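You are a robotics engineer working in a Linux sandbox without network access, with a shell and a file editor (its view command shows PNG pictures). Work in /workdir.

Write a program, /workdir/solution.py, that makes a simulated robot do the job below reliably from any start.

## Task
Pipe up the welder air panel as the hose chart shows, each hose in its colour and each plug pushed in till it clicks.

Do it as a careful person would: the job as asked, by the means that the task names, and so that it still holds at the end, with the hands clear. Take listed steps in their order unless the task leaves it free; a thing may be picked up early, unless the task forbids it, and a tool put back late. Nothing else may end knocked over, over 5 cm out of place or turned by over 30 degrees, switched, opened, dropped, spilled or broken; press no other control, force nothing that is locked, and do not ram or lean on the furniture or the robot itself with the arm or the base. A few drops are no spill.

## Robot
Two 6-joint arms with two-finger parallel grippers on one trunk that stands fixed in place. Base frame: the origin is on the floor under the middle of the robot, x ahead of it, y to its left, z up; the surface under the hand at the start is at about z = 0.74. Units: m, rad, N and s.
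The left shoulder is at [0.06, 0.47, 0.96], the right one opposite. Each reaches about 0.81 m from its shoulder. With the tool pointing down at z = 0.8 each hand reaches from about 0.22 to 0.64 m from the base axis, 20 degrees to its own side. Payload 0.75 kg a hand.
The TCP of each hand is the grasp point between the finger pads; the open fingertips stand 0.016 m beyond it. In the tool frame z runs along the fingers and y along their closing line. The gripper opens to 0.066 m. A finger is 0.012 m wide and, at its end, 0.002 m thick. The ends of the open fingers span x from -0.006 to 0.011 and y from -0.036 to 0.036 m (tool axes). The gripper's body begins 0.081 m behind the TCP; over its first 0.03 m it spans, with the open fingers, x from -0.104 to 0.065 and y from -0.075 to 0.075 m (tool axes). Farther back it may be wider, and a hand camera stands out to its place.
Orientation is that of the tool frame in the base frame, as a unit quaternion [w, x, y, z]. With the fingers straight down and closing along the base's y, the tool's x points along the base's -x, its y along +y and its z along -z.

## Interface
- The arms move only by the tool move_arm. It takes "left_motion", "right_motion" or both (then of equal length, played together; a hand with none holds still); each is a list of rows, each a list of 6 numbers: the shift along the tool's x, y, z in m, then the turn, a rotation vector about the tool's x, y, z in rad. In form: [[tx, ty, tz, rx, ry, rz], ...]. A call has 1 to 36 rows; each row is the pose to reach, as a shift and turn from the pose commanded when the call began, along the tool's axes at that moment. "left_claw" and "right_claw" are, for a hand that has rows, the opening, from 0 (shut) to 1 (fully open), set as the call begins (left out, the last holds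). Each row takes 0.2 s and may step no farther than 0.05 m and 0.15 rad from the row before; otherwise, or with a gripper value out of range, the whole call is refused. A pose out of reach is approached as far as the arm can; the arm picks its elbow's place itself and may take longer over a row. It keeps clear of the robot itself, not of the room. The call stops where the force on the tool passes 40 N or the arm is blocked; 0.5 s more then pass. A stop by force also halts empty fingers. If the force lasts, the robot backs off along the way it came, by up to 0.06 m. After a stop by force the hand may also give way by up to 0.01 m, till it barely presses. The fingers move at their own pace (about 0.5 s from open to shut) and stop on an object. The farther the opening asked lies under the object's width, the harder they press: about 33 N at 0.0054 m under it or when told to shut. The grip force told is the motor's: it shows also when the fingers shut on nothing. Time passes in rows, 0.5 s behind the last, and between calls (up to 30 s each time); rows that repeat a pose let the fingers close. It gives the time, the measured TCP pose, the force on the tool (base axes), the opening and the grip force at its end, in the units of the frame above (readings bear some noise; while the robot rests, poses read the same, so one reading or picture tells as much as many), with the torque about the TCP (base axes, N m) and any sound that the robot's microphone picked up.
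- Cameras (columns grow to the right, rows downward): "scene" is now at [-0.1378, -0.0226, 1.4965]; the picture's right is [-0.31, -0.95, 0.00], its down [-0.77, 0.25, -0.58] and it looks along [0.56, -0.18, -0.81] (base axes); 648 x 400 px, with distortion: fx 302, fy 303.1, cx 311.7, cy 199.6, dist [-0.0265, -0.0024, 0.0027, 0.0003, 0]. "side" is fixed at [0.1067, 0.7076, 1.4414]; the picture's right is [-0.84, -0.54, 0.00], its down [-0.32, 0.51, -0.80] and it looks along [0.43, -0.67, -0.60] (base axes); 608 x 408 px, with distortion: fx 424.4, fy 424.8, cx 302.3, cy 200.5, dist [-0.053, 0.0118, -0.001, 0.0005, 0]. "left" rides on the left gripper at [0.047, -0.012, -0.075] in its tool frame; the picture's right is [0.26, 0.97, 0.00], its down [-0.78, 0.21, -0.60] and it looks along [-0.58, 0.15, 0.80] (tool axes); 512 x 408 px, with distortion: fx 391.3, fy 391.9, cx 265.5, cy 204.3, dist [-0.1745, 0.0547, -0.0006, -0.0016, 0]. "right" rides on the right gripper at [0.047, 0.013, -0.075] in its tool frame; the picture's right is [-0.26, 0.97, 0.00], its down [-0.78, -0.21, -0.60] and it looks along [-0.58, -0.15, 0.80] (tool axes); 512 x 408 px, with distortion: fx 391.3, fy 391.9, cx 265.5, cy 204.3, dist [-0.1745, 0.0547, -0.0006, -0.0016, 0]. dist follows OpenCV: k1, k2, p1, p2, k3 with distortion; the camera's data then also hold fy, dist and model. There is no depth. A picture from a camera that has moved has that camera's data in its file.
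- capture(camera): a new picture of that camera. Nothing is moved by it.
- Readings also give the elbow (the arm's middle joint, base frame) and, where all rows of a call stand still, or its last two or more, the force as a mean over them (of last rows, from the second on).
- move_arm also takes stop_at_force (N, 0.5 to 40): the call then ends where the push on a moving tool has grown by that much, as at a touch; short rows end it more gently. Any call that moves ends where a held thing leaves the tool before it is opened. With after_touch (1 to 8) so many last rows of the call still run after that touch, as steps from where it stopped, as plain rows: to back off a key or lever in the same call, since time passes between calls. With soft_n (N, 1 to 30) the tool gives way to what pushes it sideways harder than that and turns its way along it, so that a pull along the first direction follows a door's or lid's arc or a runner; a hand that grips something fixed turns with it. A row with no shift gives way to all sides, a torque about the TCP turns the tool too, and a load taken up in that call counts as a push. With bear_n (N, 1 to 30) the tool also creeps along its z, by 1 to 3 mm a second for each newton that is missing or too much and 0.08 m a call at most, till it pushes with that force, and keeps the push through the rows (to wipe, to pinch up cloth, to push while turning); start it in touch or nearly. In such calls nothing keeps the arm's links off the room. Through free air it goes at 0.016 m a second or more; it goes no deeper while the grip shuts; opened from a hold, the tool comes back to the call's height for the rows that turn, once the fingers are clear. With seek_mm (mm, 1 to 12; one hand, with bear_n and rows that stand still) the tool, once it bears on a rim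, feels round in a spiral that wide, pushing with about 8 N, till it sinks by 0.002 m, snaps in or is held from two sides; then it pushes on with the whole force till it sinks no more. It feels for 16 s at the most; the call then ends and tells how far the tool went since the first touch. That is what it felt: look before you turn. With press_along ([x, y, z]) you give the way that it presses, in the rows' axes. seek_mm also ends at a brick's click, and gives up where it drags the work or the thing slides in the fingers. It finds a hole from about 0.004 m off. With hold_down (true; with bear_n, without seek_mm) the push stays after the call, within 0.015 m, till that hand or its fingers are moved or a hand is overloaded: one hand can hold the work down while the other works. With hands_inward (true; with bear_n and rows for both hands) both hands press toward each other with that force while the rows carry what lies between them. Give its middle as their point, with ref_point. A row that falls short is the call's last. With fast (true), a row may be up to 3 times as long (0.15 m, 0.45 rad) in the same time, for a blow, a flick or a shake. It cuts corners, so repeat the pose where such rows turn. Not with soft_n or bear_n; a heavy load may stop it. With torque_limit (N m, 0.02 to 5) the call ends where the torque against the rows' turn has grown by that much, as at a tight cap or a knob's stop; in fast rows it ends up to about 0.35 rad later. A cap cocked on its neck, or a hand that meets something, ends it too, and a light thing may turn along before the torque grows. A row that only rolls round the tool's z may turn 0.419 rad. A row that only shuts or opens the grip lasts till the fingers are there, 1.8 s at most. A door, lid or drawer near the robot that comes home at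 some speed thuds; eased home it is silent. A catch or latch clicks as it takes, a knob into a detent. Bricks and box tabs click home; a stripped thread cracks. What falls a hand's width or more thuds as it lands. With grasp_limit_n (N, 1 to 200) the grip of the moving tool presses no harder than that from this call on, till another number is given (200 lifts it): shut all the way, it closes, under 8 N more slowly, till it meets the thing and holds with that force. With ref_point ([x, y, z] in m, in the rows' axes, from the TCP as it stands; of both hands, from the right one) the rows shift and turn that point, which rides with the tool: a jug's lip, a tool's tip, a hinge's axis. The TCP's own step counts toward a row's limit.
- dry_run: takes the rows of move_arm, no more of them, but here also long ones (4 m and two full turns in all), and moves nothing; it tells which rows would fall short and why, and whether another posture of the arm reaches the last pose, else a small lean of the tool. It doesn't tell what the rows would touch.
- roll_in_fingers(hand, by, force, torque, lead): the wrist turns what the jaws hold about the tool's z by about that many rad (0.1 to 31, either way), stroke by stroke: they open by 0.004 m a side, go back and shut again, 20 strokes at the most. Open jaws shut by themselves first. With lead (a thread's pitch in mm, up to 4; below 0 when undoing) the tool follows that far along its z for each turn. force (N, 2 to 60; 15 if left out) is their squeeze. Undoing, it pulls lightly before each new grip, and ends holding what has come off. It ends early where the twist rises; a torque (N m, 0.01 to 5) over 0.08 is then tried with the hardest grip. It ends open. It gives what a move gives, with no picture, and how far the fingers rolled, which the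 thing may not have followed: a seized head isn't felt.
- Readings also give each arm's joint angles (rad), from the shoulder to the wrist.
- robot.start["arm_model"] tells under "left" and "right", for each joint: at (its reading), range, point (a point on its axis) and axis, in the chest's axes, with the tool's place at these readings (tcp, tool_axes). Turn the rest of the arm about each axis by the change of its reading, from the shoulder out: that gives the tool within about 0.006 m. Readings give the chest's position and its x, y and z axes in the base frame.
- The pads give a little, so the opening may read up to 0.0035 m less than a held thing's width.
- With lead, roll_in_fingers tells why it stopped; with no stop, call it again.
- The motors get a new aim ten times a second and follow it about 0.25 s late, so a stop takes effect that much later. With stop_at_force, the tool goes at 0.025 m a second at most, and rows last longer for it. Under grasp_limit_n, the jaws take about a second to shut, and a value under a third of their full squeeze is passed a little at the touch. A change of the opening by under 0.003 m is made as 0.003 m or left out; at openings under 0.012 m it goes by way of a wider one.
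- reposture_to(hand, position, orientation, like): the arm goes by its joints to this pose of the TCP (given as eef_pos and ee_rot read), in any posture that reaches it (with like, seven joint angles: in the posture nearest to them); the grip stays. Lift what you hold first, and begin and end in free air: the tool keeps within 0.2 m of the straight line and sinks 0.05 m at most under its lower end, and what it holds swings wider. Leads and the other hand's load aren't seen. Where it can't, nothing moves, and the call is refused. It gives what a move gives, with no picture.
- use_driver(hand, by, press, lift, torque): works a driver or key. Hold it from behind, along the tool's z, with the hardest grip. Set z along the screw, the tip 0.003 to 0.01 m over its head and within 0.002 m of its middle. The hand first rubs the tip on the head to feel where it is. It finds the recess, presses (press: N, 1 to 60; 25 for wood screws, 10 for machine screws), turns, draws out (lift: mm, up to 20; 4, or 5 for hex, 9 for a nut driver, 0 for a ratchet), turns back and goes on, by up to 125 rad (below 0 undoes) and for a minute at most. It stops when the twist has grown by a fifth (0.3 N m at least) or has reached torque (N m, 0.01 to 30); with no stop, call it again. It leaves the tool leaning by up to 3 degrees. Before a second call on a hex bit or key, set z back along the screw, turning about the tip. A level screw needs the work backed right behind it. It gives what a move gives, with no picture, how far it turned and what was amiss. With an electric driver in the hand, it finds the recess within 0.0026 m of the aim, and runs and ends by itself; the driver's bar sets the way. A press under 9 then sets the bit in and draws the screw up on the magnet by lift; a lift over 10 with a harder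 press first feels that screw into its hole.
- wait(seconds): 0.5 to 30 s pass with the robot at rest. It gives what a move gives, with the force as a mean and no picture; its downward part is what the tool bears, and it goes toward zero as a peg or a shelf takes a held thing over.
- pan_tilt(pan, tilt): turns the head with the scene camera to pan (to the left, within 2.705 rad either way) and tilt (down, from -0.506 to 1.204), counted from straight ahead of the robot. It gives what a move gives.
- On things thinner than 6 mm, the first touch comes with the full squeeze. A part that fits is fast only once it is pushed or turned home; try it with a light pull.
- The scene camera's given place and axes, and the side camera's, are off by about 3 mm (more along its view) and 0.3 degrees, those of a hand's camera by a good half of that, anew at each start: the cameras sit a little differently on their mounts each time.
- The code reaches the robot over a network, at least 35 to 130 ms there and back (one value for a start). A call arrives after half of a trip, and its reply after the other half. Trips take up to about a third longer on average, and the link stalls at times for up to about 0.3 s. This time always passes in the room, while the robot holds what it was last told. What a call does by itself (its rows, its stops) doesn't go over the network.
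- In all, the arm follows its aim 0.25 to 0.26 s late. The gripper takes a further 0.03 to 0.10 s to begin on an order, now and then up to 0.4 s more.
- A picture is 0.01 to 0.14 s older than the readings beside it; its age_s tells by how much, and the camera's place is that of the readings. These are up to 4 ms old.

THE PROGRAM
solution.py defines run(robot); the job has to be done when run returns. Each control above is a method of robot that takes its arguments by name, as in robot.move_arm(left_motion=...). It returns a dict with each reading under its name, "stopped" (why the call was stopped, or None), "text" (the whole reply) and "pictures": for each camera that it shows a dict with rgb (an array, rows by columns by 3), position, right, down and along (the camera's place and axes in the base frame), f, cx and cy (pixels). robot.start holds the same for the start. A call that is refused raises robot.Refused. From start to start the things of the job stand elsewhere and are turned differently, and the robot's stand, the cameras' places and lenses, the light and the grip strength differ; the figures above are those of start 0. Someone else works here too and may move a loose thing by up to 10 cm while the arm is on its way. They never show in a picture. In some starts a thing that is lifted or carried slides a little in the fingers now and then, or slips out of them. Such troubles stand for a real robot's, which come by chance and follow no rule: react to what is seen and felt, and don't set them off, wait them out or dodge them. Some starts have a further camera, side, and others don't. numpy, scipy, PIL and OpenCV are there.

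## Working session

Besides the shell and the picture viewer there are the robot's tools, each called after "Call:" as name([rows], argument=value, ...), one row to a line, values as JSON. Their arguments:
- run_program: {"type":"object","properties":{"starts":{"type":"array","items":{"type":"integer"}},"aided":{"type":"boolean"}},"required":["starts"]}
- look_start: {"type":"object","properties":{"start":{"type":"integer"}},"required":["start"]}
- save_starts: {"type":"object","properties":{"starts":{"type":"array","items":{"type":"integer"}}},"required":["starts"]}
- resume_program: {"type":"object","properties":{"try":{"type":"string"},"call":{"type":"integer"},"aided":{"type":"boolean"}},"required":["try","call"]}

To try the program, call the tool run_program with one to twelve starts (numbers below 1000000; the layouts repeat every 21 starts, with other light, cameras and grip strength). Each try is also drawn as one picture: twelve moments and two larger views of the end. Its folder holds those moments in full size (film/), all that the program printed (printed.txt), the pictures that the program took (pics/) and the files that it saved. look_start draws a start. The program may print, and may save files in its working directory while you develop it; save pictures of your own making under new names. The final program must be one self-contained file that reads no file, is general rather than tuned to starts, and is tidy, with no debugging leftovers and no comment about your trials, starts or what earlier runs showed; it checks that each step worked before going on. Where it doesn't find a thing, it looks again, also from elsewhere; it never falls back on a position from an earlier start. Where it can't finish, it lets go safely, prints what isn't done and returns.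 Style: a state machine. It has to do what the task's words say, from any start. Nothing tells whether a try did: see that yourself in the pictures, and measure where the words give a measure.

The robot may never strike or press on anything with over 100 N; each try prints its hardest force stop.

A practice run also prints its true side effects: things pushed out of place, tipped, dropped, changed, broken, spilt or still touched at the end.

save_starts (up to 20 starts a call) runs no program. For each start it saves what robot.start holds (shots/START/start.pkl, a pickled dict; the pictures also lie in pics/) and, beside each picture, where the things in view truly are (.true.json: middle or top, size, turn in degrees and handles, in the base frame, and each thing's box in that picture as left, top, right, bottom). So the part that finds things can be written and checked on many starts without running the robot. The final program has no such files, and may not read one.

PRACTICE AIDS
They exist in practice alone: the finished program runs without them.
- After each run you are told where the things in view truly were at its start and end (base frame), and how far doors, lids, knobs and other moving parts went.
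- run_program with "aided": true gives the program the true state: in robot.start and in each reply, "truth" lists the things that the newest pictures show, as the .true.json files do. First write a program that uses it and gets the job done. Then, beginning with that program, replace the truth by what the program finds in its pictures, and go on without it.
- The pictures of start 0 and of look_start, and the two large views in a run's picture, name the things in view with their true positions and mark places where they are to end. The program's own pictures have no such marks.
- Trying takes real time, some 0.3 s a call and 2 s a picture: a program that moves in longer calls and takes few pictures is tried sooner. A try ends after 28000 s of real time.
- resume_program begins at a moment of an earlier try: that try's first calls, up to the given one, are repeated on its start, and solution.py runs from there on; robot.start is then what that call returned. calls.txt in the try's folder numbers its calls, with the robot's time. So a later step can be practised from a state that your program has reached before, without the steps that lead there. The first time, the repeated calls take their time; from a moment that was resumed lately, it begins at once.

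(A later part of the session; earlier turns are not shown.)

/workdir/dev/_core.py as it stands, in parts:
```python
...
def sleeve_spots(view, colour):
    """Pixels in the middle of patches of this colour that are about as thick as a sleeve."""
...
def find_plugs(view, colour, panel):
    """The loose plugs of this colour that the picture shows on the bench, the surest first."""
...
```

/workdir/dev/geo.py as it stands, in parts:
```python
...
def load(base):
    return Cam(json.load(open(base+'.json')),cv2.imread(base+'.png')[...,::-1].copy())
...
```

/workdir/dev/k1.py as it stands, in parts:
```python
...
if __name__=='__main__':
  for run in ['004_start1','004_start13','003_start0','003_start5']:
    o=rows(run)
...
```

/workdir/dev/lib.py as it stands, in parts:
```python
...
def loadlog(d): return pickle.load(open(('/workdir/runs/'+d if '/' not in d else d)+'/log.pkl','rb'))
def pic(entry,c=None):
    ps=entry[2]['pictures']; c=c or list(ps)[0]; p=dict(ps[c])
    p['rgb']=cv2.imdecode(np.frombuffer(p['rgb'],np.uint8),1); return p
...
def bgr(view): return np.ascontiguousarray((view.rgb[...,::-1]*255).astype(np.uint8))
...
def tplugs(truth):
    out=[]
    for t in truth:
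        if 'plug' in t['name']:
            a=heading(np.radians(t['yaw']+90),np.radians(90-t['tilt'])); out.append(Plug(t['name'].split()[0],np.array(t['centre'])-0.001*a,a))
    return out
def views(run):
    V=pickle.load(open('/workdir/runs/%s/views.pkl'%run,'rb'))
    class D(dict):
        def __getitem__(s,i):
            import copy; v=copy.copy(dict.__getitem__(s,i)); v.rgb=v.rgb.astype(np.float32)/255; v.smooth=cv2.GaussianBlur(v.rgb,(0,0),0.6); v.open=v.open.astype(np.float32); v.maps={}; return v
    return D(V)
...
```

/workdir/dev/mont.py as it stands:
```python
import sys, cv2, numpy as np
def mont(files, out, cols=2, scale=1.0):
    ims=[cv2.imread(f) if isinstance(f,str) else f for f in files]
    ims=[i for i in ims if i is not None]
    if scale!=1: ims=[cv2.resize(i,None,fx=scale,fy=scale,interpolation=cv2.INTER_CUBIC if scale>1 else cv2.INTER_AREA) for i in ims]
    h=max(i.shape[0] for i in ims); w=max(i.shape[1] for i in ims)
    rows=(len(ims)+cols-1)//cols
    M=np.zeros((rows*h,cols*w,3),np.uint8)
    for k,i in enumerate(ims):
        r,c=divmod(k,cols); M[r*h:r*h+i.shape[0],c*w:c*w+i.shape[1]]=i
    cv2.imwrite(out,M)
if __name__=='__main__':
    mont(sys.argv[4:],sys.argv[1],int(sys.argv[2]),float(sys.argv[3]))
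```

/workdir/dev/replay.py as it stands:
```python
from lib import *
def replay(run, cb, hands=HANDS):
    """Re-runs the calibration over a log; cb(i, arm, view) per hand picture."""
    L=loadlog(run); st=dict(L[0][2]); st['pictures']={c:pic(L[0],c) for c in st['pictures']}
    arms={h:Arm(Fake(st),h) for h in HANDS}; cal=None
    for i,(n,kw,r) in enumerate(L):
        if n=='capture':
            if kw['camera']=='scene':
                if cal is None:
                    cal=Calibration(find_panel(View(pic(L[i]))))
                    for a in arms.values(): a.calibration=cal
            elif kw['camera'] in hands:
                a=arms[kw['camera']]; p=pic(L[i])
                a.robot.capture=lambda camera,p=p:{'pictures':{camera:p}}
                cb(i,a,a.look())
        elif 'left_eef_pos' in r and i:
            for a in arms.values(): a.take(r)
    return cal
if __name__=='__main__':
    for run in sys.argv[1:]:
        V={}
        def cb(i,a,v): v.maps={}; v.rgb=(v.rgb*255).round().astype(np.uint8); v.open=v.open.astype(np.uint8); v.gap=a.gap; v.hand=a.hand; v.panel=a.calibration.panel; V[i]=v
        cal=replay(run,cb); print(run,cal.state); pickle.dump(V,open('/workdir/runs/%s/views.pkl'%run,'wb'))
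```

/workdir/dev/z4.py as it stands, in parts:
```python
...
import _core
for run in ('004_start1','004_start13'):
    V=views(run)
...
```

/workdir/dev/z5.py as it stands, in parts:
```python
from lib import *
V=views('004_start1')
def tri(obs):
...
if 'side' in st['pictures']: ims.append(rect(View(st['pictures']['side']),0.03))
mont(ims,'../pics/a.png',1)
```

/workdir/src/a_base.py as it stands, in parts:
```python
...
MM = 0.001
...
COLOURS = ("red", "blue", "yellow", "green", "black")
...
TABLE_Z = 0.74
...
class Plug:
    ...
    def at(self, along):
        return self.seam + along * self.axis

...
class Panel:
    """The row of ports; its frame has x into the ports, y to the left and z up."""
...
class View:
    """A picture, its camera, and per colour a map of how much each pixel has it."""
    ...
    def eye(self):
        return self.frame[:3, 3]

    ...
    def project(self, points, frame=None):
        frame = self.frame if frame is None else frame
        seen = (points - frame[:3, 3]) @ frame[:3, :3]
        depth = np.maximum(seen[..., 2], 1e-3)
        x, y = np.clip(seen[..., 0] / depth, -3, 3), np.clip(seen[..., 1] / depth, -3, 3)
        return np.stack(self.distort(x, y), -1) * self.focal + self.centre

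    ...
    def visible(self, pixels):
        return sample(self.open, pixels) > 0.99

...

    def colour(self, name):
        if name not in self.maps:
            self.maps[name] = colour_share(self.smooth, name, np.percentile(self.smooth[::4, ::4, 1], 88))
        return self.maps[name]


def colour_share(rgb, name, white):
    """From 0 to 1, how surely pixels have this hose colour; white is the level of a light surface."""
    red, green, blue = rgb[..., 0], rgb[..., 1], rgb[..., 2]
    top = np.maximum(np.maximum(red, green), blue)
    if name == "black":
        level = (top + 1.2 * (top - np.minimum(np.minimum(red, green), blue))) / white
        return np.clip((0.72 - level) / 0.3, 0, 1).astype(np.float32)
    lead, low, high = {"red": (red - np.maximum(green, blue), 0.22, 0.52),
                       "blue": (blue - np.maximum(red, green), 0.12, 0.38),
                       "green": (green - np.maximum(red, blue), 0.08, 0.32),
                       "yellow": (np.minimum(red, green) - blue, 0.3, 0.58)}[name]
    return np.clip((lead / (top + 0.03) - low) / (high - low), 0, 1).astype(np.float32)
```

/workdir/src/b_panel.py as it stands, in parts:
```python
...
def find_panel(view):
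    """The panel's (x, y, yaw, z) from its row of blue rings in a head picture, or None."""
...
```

View /workdir/pics/a.png

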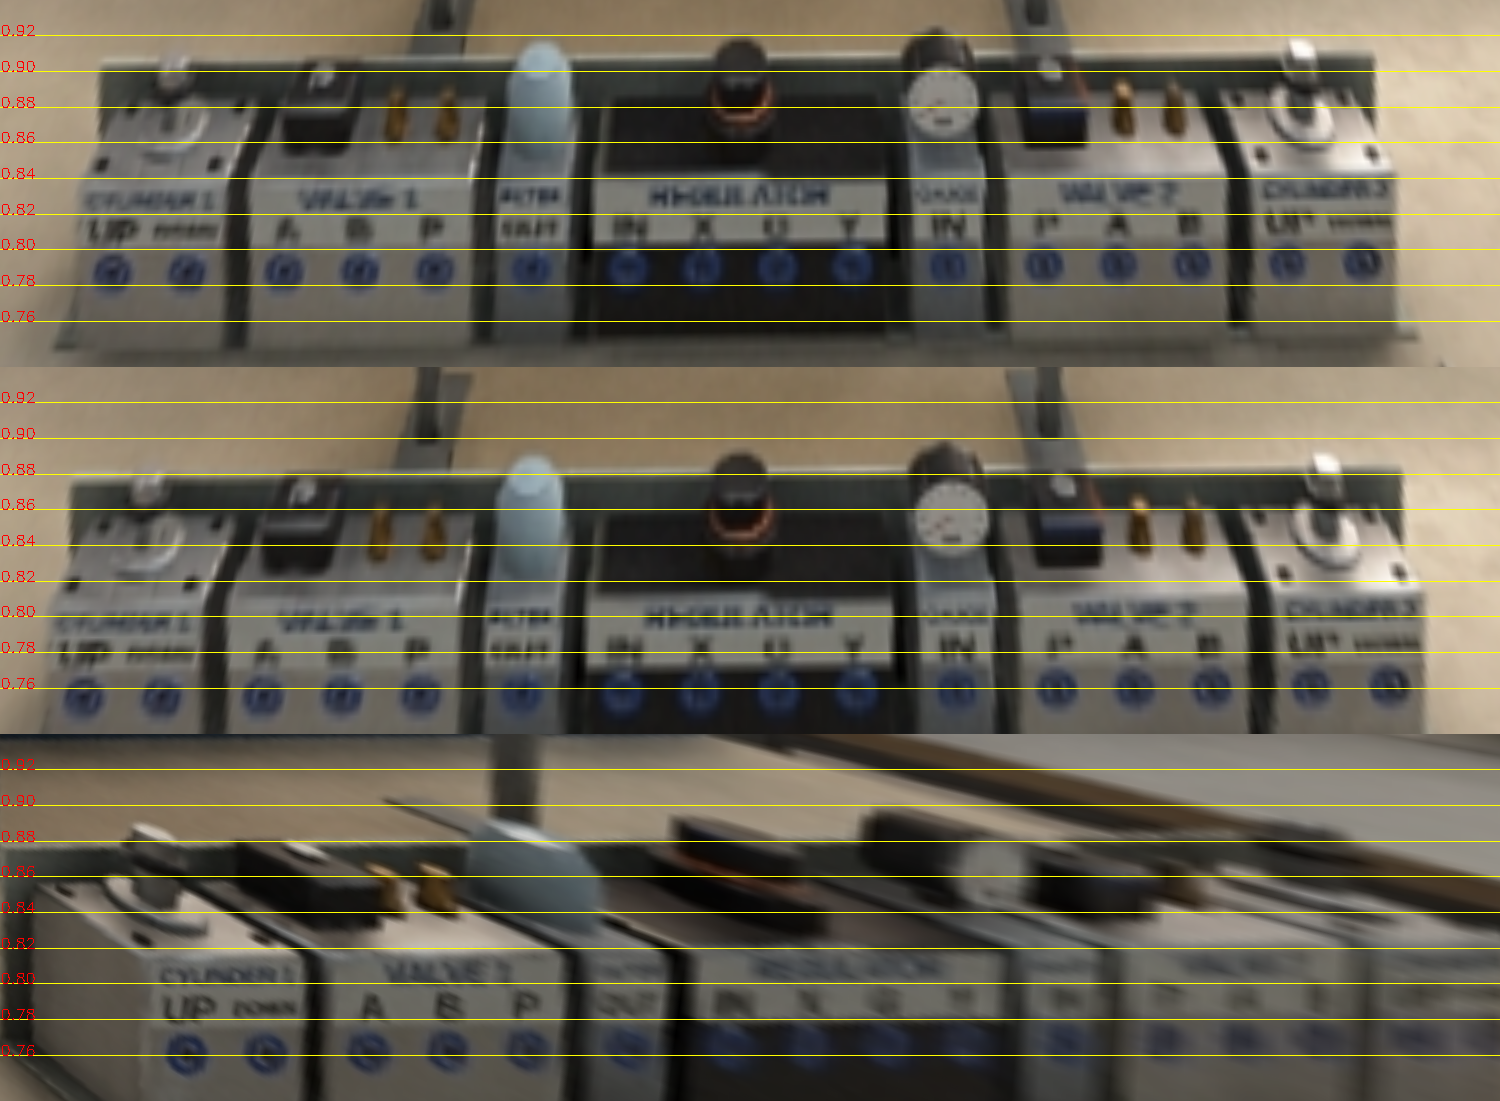

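```bash
cd /workdir/dev; cat > z6.py <<'E'
from lib import *
import json
ims=[]
for run,st in (('004_start1',1),('004_start13',13),('003_start0',0),('003_start5',5)):
    L=loadlog(run); i=[k for k,e in enumerate(L) if e[0]=='capture' and e[1]['camera']=='scene'][0]
    v=View(pic(L[i])); P=Panel(*find_panel(v))
    t=json.load(open(glob.glob('/workdir/shots/%d/pics/*scene.true.json'%st)[0])); T=tplugs(t if isinstance(t,list) else t['things'])
    k=3; im=cv2.resize(bgr(v),None,fx=k,fy=k,interpolation=cv2.INTER_CUBIC); t0=time.time(); out=[]
    for c in COLOURS:
        for p in find_plugs(v,c,P):
            a,b=(v.project(np.array([p.at(-0.018),p.at(0.04)]))*k+1).astype(int); cv2.arrowedLine(im,tuple(a),tuple(b),(255,0,255),1); cv2.putText(im,'%s%.0f'%(c[0],100*p.score),tuple(a+[-12,22]),0,0.4,(0,0,0),1)
            q=[q for q in T if q.colour==c and np.linalg.norm(q.seam-p.seam)<0.025]
            if q: out.append('%s %.0f/%.0f'%(c[0],1000*np.linalg.norm(q[0].seam-p.seam),np.degrees(np.arccos(q[0].axis@p.axis))))
    print(run,'%.1fs'%(time.time()-t0),out); ims.append(im[600:960,330:1650])
mont(ims,'../pics/a.png',1)
E
python z6.py
```

```text
004_start1 0.3s ['r 3/2', 'r 3/4', 'b 2/0', 'b 3/1', 'g 2/4', 'g 3/4', 'b 2/2', 'b 3/1']
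004_start13 0.2s ['r 5/2', 'r 6/4', 'b 5/1', 'b 7/6', 'g 6/6', 'g 7/5']
003_start0 0.2s ['r 6/3', 'r 5/2', 'b 6/3', 'b 5/5', 'g 6/1', 'g 8/8']
003_start5 0.2s ['r 6/6', 'r 4/3', 'b 5/4', 'b 5/1', 'g 8/2', 'g 8/2', 'b 7/3']
```

View /workdir/pics/a.png

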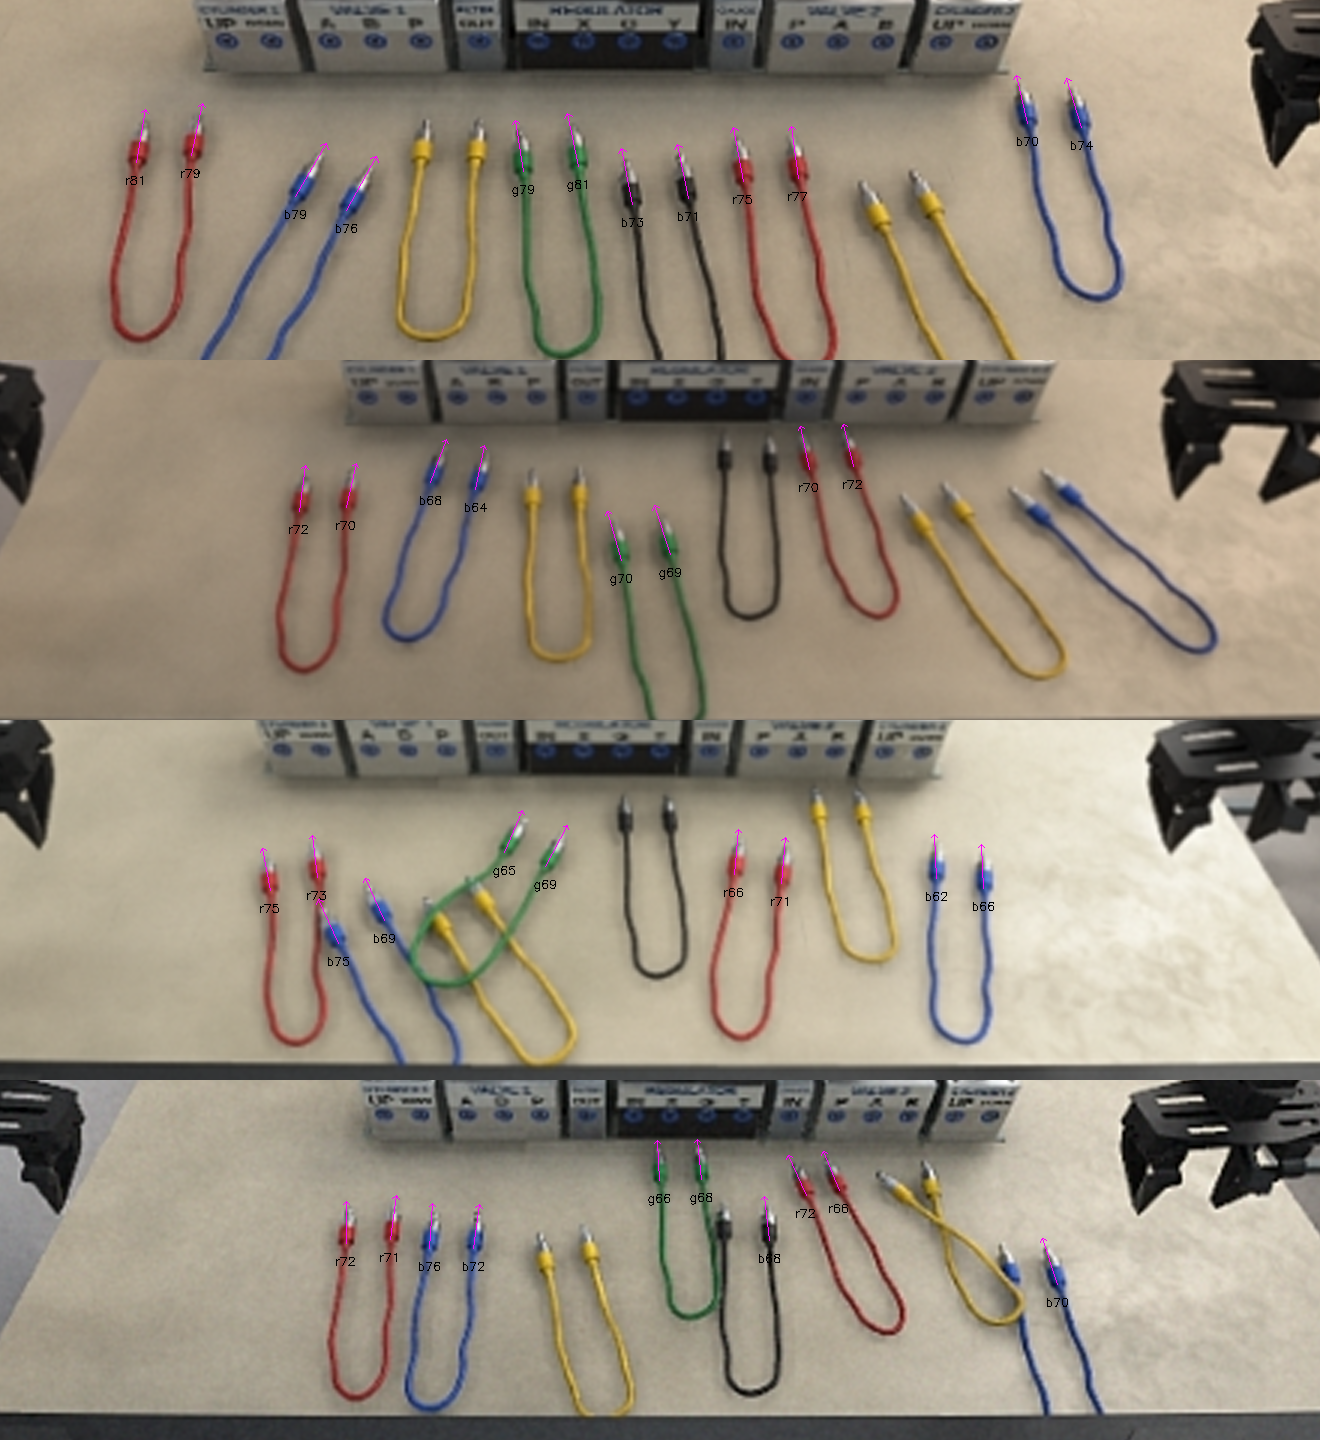

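```bash
cd /workdir/dev; cat > z7.py <<'E'
from lib import *
import json
ims=[]
for run,st in (('004_start1',1),('004_start13',13),('003_start0',0),('003_start5',5)):
    L=loadlog(run); i=[k for k,e in enumerate(L) if e[0]=='capture' and e[1]['camera']=='scene'][0]
    v=View(pic(L[i])); P=Panel(*find_panel(v))
    t=json.load(open(glob.glob('/workdir/shots/%d/pics/*scene.true.json'%st)[0])); T=tplugs(t if isinstance(t,list) else t['things'])
    for c in ('yellow','black'):
        q=[q for q in T if q.colour==c][0]; u=v.project(q.at(-0.009)).astype(int)
        sp=sleeve_spots(v,c); d=np.linalg.norm(sp-u,axis=1).min() if len(sp) else -1
        print(st,c,'spots',len(sp),'nearest %.1f'%d,'white %.2f'%np.percentile(v.smooth[::4,::4,1],88))
        w=v.smooth[u[1]-14:u[1]+14,u[0]-16:u[0]+16]; m=v.colour(c)[u[1]-14:u[1]+14,u[0]-16:u[0]+16]
        ims.append(cv2.resize((np.vstack([w[...,::-1],np.dstack([m]*3)])*255).astype(np.uint8),None,fx=6,fy=6,interpolation=0))
        print('   ',np.round(255*w[14,12:21]).astype(int).tolist())
mont(ims,'../pics/a.png',8)
E
python z7.py
```

```text
1 yellow spots 4 nearest 1.0 white 0.71
    [[124, 110, 81], [134, 115, 64], [153, 127, 48], [177, 145, 41], [199, 162, 46], [209, 170, 55], [196, 160, 59], [161, 133, 57], [134, 114, 68]]
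1 black spots 93 nearest 1.0 white 0.71
    [[100, 94, 84], [67, 64, 57], [34, 32, 29], [33, 31, 29], [48, 45, 43], [65, 61, 58], [67, 62, 55], [98, 91, 80], [134, 125, 110]]
13 yellow spots 4 nearest 2.2 white 0.67
    [[118, 101, 62], [141, 116, 54], [167, 135, 51], [185, 150, 56], [189, 154, 65], [169, 138, 69], [141, 118, 71], [126, 109, 80], [122, 109, 89]]
13 black spots 86 nearest 1.0 white 0.67
    [[97, 89, 79], [83, 78, 69], [48, 44, 38], [28, 26, 22], [36, 33, 30], [48, 45, 40], [64, 59, 52], [87, 82, 72], [101, 94, 82]]
0 yellow spots 4 nearest 1.0 white 0.82
    [[77, 73, 25], [109, 93, 24], [144, 119, 29], [178, 147, 41], [196, 163, 53], [192, 162, 65], [167, 144, 73], [153, 138, 94], [151, 140, 112]]
0 black spots 69 nearest 1.0 white 0.82
    [[104, 99, 87], [59, 57, 49], [36, 35, 31], [45, 44, 43], [60, 59, 55], [79, 76, 68], [121, 116, 102], [138, 131, 114], [138, 131, 113]]
5 yellow spots 3 nearest 1.4 white 0.77
    [[122, 110, 75], [130, 110, 47], [158, 131, 37], [196, 165, 50], [218, 186, 70], [210, 182, 85], [175, 155, 90], [154, 142, 105], [147, 138, 117]]
5 black spots 34 nearest 3.6 white 0.77
    [[63, 69, 60], [32, 35, 30], [27, 29, 27], [47, 48, 46], [65, 64, 60], [91, 88, 81], [134, 128, 117], [150, 143, 129], [149, 143, 128]]
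```

View /workdir/pics/a.png

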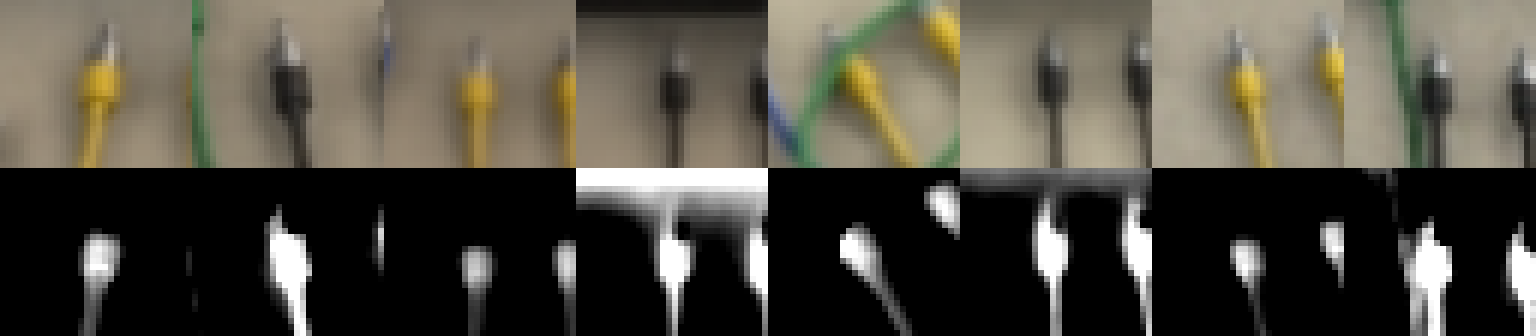

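```bash
cd /workdir; python - <<'E'
s=open('src/a_base.py').read()
s=s.replace('''        return np.clip((0.72 - level) / 0.3, 0, 1).astype(np.float32)''','''        return np.clip((PAR[0] - level) / PAR[1], 0, 1).astype(np.float32)''').replace('blue, 0.3, 0.58)','blue, PAR[2], PAR[3])').replace("def colour_share","PAR = [0.72, 0.3, 0.3, 0.58]\ndef colour_share")
open('src/a_base.py','w').write(s)
E
cd dev; python replay.py 003_start0 003_start1 003_start5 >/dev/null; cat > z8.py <<'E'
from lib import *
import json,_core
S=[]
for run,st,last in (('004_start1',1,14),('004_start13',13,14),('003_start0',0,999),('003_start5',5,999),('003_start1',1,999)):
    L=loadlog(run); i=[k for k,e in enumerate(L) if e[0]=='capture' and e[1]['camera']=='scene'][0]
    v=View(pic(L[i])); P=Panel(*find_panel(v)); v.panel=P
    t=json.load(open(glob.glob('/workdir/shots/%d/pics/*scene.true.json'%st)[0])); T=tplugs(t if isinstance(t,list) else t['things'])
    S.append(('scene',v,T)); V=views(run)
    S+=[('hand',V[k],T) for k in V if k<last]
def test(c):
    R={'scene':[0,0,[],[]],'hand':[0,0,[],[]]}
    for kind,v,T in S:
        v.maps={}; F=find_plugs(v,c,v.panel); r=R[kind]; TT=[q for q in T if q.colour==c]
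        for q in TT:
            if v.visible(v.project(np.array([q.at(s) for s in (-0.024,-0.009,0.01)]))).all():
                r[0]+=1; m=[p for p in F if np.linalg.norm(p.seam-q.seam)<0.014 and p.axis@q.axis>0.9]
                if m: r[1]+=1; r[2].append(m[0].score)
        r[3]+=[round(p.score,2) for p in F if all(np.linalg.norm(p.seam-q.seam)>0.014 or p.axis@q.axis<0.9 for q in TT) and (c in('black','green') or p.seam[1]>-0.1)]
    return '  '.join('%s %d/%d med %.2f min %.2f false %s'%(k,r[1],r[0],np.median(r[2] or [0]),min(r[2] or [0]),np.array(r[3])) for k,r in R.items())
if __name__=='__main__':
  for a,b in ((0.72,.3),(.62,.3),(.56,.25),(.5,.2),(.45,.2)):
    _core.PAR[:2]=a,b; print('black',a,b,test('black'))
  for a,b in ((0.3,.58),(.26,.5),(.24,.44),(.2,.4)):
    _core.PAR[2:]=a,b; print('yellow',a,b,test('yellow'))
  for c in ('red','green','blue'): print(c,test(c))
E
python z8.py
```

```text
black 0.72 0.3 scene 5/10 med 0.73 min 0.68 false []  hand 20/24 med 0.63 min 0.55 false [0.53 0.62]
black 0.62 0.3 scene 8/10 med 0.72 min 0.61 false []  hand 19/24 med 0.72 min 0.51 false [0.57 0.53]
black 0.56 0.25 scene 10/10 med 0.66 min 0.59 false [0.6  0.58 0.58 0.58 0.55]  hand 18/24 med 0.61 min 0.53 false [0.62 0.57]
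black 0.5 0.2 scene 5/10 med 0.67 min 0.57 false [0.62 0.55 0.59 0.54 0.61 0.56 0.54 0.61 0.53]  hand 19/24 med 0.62 min 0.51 false []
black 0.45 0.2 scene 1/10 med 0.61 min 0.61 false [0.57 0.56 0.54 0.53 0.59 0.58 0.58 0.54 0.53]  hand 19/24 med 0.62 min 0.51 false [0.55 0.52]
yellow 0.3 0.58 scene 0/10 med 0.00 min 0.00 false []  hand 15/15 med 0.85 min 0.82 false []
yellow 0.26 0.5 scene 9/10 med 0.66 min 0.64 false []  hand 15/15 med 0.89 min 0.83 false []
yellow 0.24 0.44 scene 10/10 med 0.71 min 0.68 false []  hand 15/15 med 0.89 min 0.81 false []
yellow 0.2 0.4 scene 10/10 med 0.70 min 0.65 false []  hand 15/15 med 0.91 min 0.87 false []
red scene 10/10 med 0.74 min 0.70 false []  hand 18/19 med 0.90 min 0.84 false [0.54]
green scene 10/10 med 0.70 min 0.65 false []  hand 25/25 med 0.92 min 0.78 false []
blue scene 10/10 med 0.75 min 0.64 false []  hand 18/18 med 0.89 min 0.62 false []
```

```bash
cd /workdir/dev; cat > z9.py <<'E'
from z8 import *
_core.PAR[:2]=.62,.3; ims=[]
for kind,v,T in S:
    if kind!='hand': continue
    v.maps={}; F=find_plugs(v,'black',v.panel)
    for q in T:
        if q.colour=='black' and v.visible(v.project(np.array([q.at(s) for s in (-0.024,-0.009,0.01)]))).all():
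            m=[p for p in F if np.linalg.norm(p.seam-q.seam)<0.014 and p.axis@q.axis>0.9]
            u=v.project(q.at(-0.004)).astype(int); pad=lambda a: cv2.copyMakeBorder(a,60,60,60,60,0)[u[1]+20:u[1]+100,u[0]+28:u[0]+92]
            im=cv2.resize((np.hstack([pad(v.rgb[...,::-1].copy()),np.dstack([pad(v.colour('black'))]*3)])*255).astype(np.uint8),None,fx=2,fy=2)
            cv2.putText(im,'%.2f'%m[0].score if m else 'MISS',(3,15),0,0.6,(0,0,255),2); ims.append(im)
mont(ims,'../pics/a.png',6)
E
python z9.py
```

```text
Traceback (most recent call last):
  File "/workdir/dev/z9.py", line 2, in <module>
    _core.PAR[:2]=.62,.3; ims=[]
    ^^^^^
NameError: name '_core' is not defined
```

View /workdir/pics/a.png

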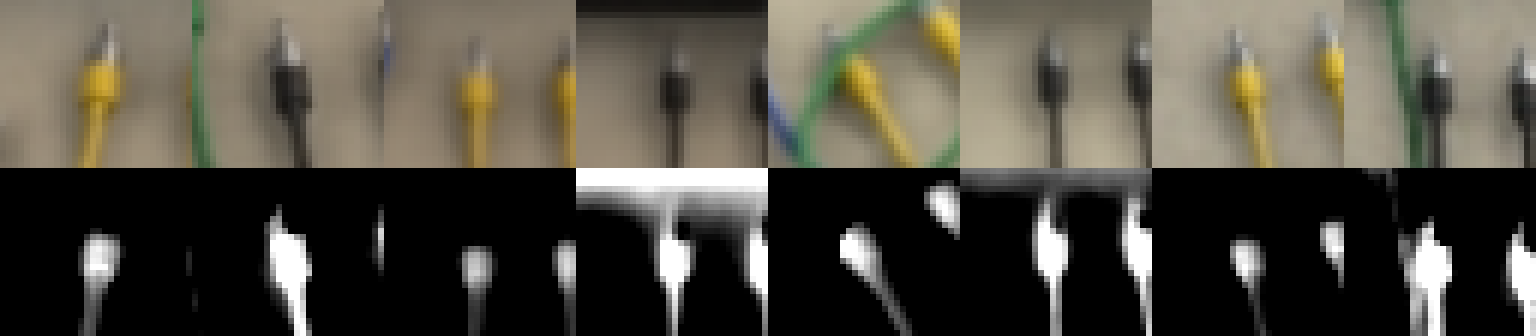

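```bash
cd /workdir/dev; sed -i '1a import _core' z9.py; rm ../pics/a.png; python z9.py
```

```text
(no output)
```

View /workdir/pics/a.png

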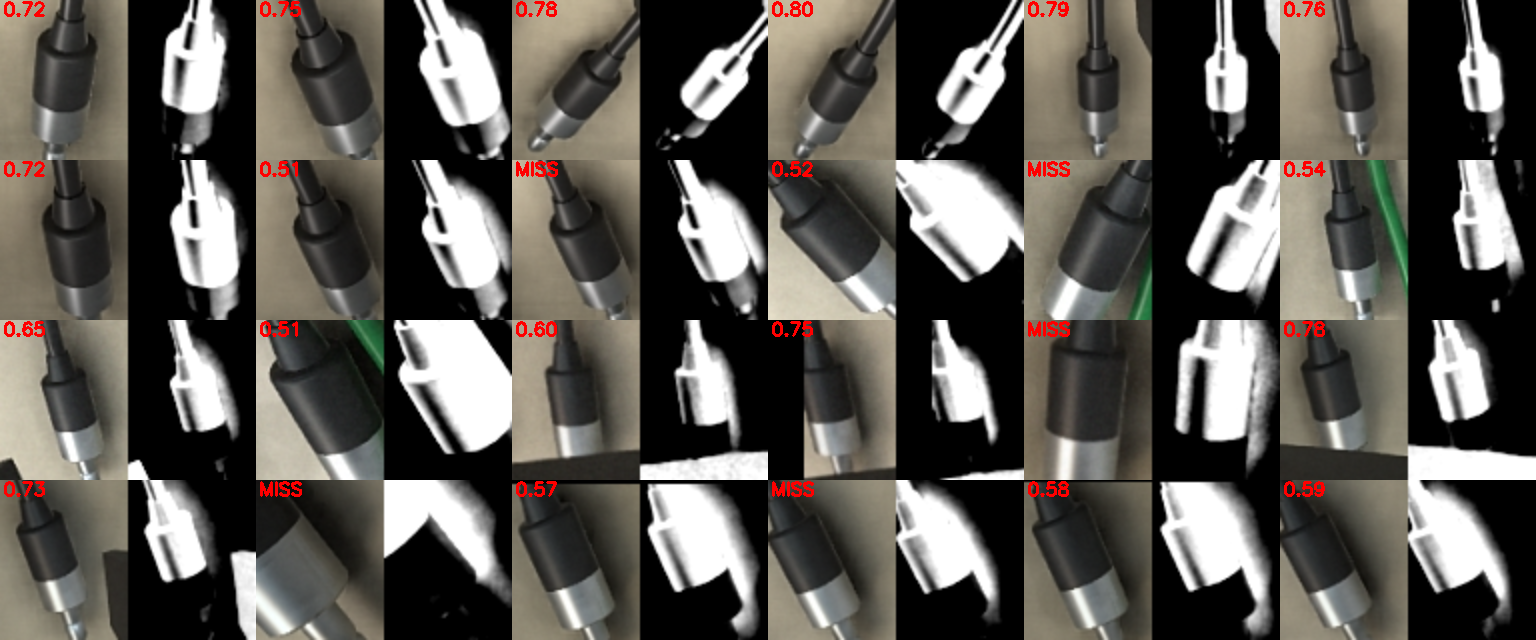

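```bash
cd /workdir; python - <<'E'
s=open('src/a_base.py').read()
a=s.index('    def colour(self, name):')
s=s[:a]+'''    def colour(self, name):
        """From 0 to 1, how surely each pixel has this hose colour."""
        if name not in self.maps:
            self.maps[name] = np.clip(self.blackness() if name == "black" else self.tint(name), 0, 1).astype(np.float32)
        return self.maps[name]

    def tint(self, name):
        red, green, blue = np.moveaxis(self.smooth, -1, 0)
        lead, low, high = {"red": (red - np.maximum(green, blue), 0.22, 0.52),
                           "blue": (blue - np.maximum(red, green), 0.12, 0.38),
                           "green": (green - np.maximum(red, blue), 0.08, 0.32),
                           "yellow": (np.minimum(red, green) - blue, 0.22, 0.43)}[name]
        return (lead / (self.smooth.max(-1) + 0.03) - low) / (high - low)

    def blackness(self):
        """Dark and grey, unlike a shadow, which has the bench's hue; thin highlights are smoothed over."""
        level = self.smooth.mean(-1)
        hue = self.smooth / (level[..., None] + 0.03)
        hue -= hue.mean(-1, keepdims=True)
        grey = np.median(hue[level < np.percentile(level, 12)], axis=0)
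        tinge = np.linalg.norm(cv2.GaussianBlur(hue, (0, 0), 1.0) - grey, axis=-1)
        width = 1 + 2 * int(PAR[4] * MM * self.focal[0] / max(self.eye[2] - TABLE_Z, 0.1))
        level = cv2.morphologyEx(level, cv2.MORPH_OPEN, cv2.getStructuringElement(cv2.MORPH_ELLIPSE, (width, width)))
        return (PAR[0] - level / np.percentile(level, 88) - PAR[2] * np.maximum(tinge - PAR[3], 0)) / PAR[1]


PAR = [0.62, 0.25, 2, 0.03, 1.5]
'''
open('src/a_base.py','w').write(s)
s=open('dev/z8.py').read()
s=s[:s.index("if __name__")]+'''if __name__=='__main__':
  for P in ([.62,.25,2,.03,1.5],[.62,.25,1.2,.03,1.5],[.62,.25,3,.03,1.5],[.56,.22,2,.03,1.5],[.7,.28,2,.03,1.5],[.62,.25,2,.06,1.5],[.62,.25,2,.03,2.2],[.7,.3,3,.04,1.5]):
    _core.PAR[:]=P; print(P,test('black'))
'''
open('dev/z8.py','w').write(s)
E
cd dev; python z8.py
```

```text
[0.62, 0.25, 2, 0.03, 1.5] scene 7/10 med 0.70 min 0.58 false [0.56]  hand 21/24 med 0.68 min 0.58 false [0.53 0.6  0.62 0.54 0.56]
[0.62, 0.25, 1.2, 0.03, 1.5] scene 6/10 med 0.74 min 0.62 false []  hand 21/24 med 0.66 min 0.59 false [0.5  0.57 0.51 0.6 ]
[0.62, 0.25, 3, 0.03, 1.5] scene 3/10 med 0.63 min 0.60 false [0.57]  hand 23/24 med 0.75 min 0.54 false [0.55 0.52 0.51 0.53]
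[0.56, 0.22, 2, 0.03, 1.5] scene 7/10 med 0.68 min 0.53 false [0.61]  hand 22/24 med 0.72 min 0.55 false [0.61 0.51 0.53]
[0.7, 0.28, 2, 0.03, 1.5] scene 5/10 med 0.71 min 0.68 false []  hand 21/24 med 0.65 min 0.60 false [0.53 0.54 0.6 ]
[0.62, 0.25, 2, 0.06, 1.5] scene 6/10 med 0.73 min 0.58 false []  hand 20/24 med 0.66 min 0.61 false [0.59]
[0.62, 0.25, 2, 0.03, 2.2] scene 7/10 med 0.69 min 0.58 false [0.56]  hand 22/24 med 0.72 min 0.55 false [0.6  0.52 0.61 0.51]
[0.7, 0.3, 3, 0.04, 1.5] scene 6/10 med 0.68 min 0.61 false [0.54 0.53]  hand 21/24 med 0.70 min 0.51 false [0.54 0.54 0.55 0.57]
```

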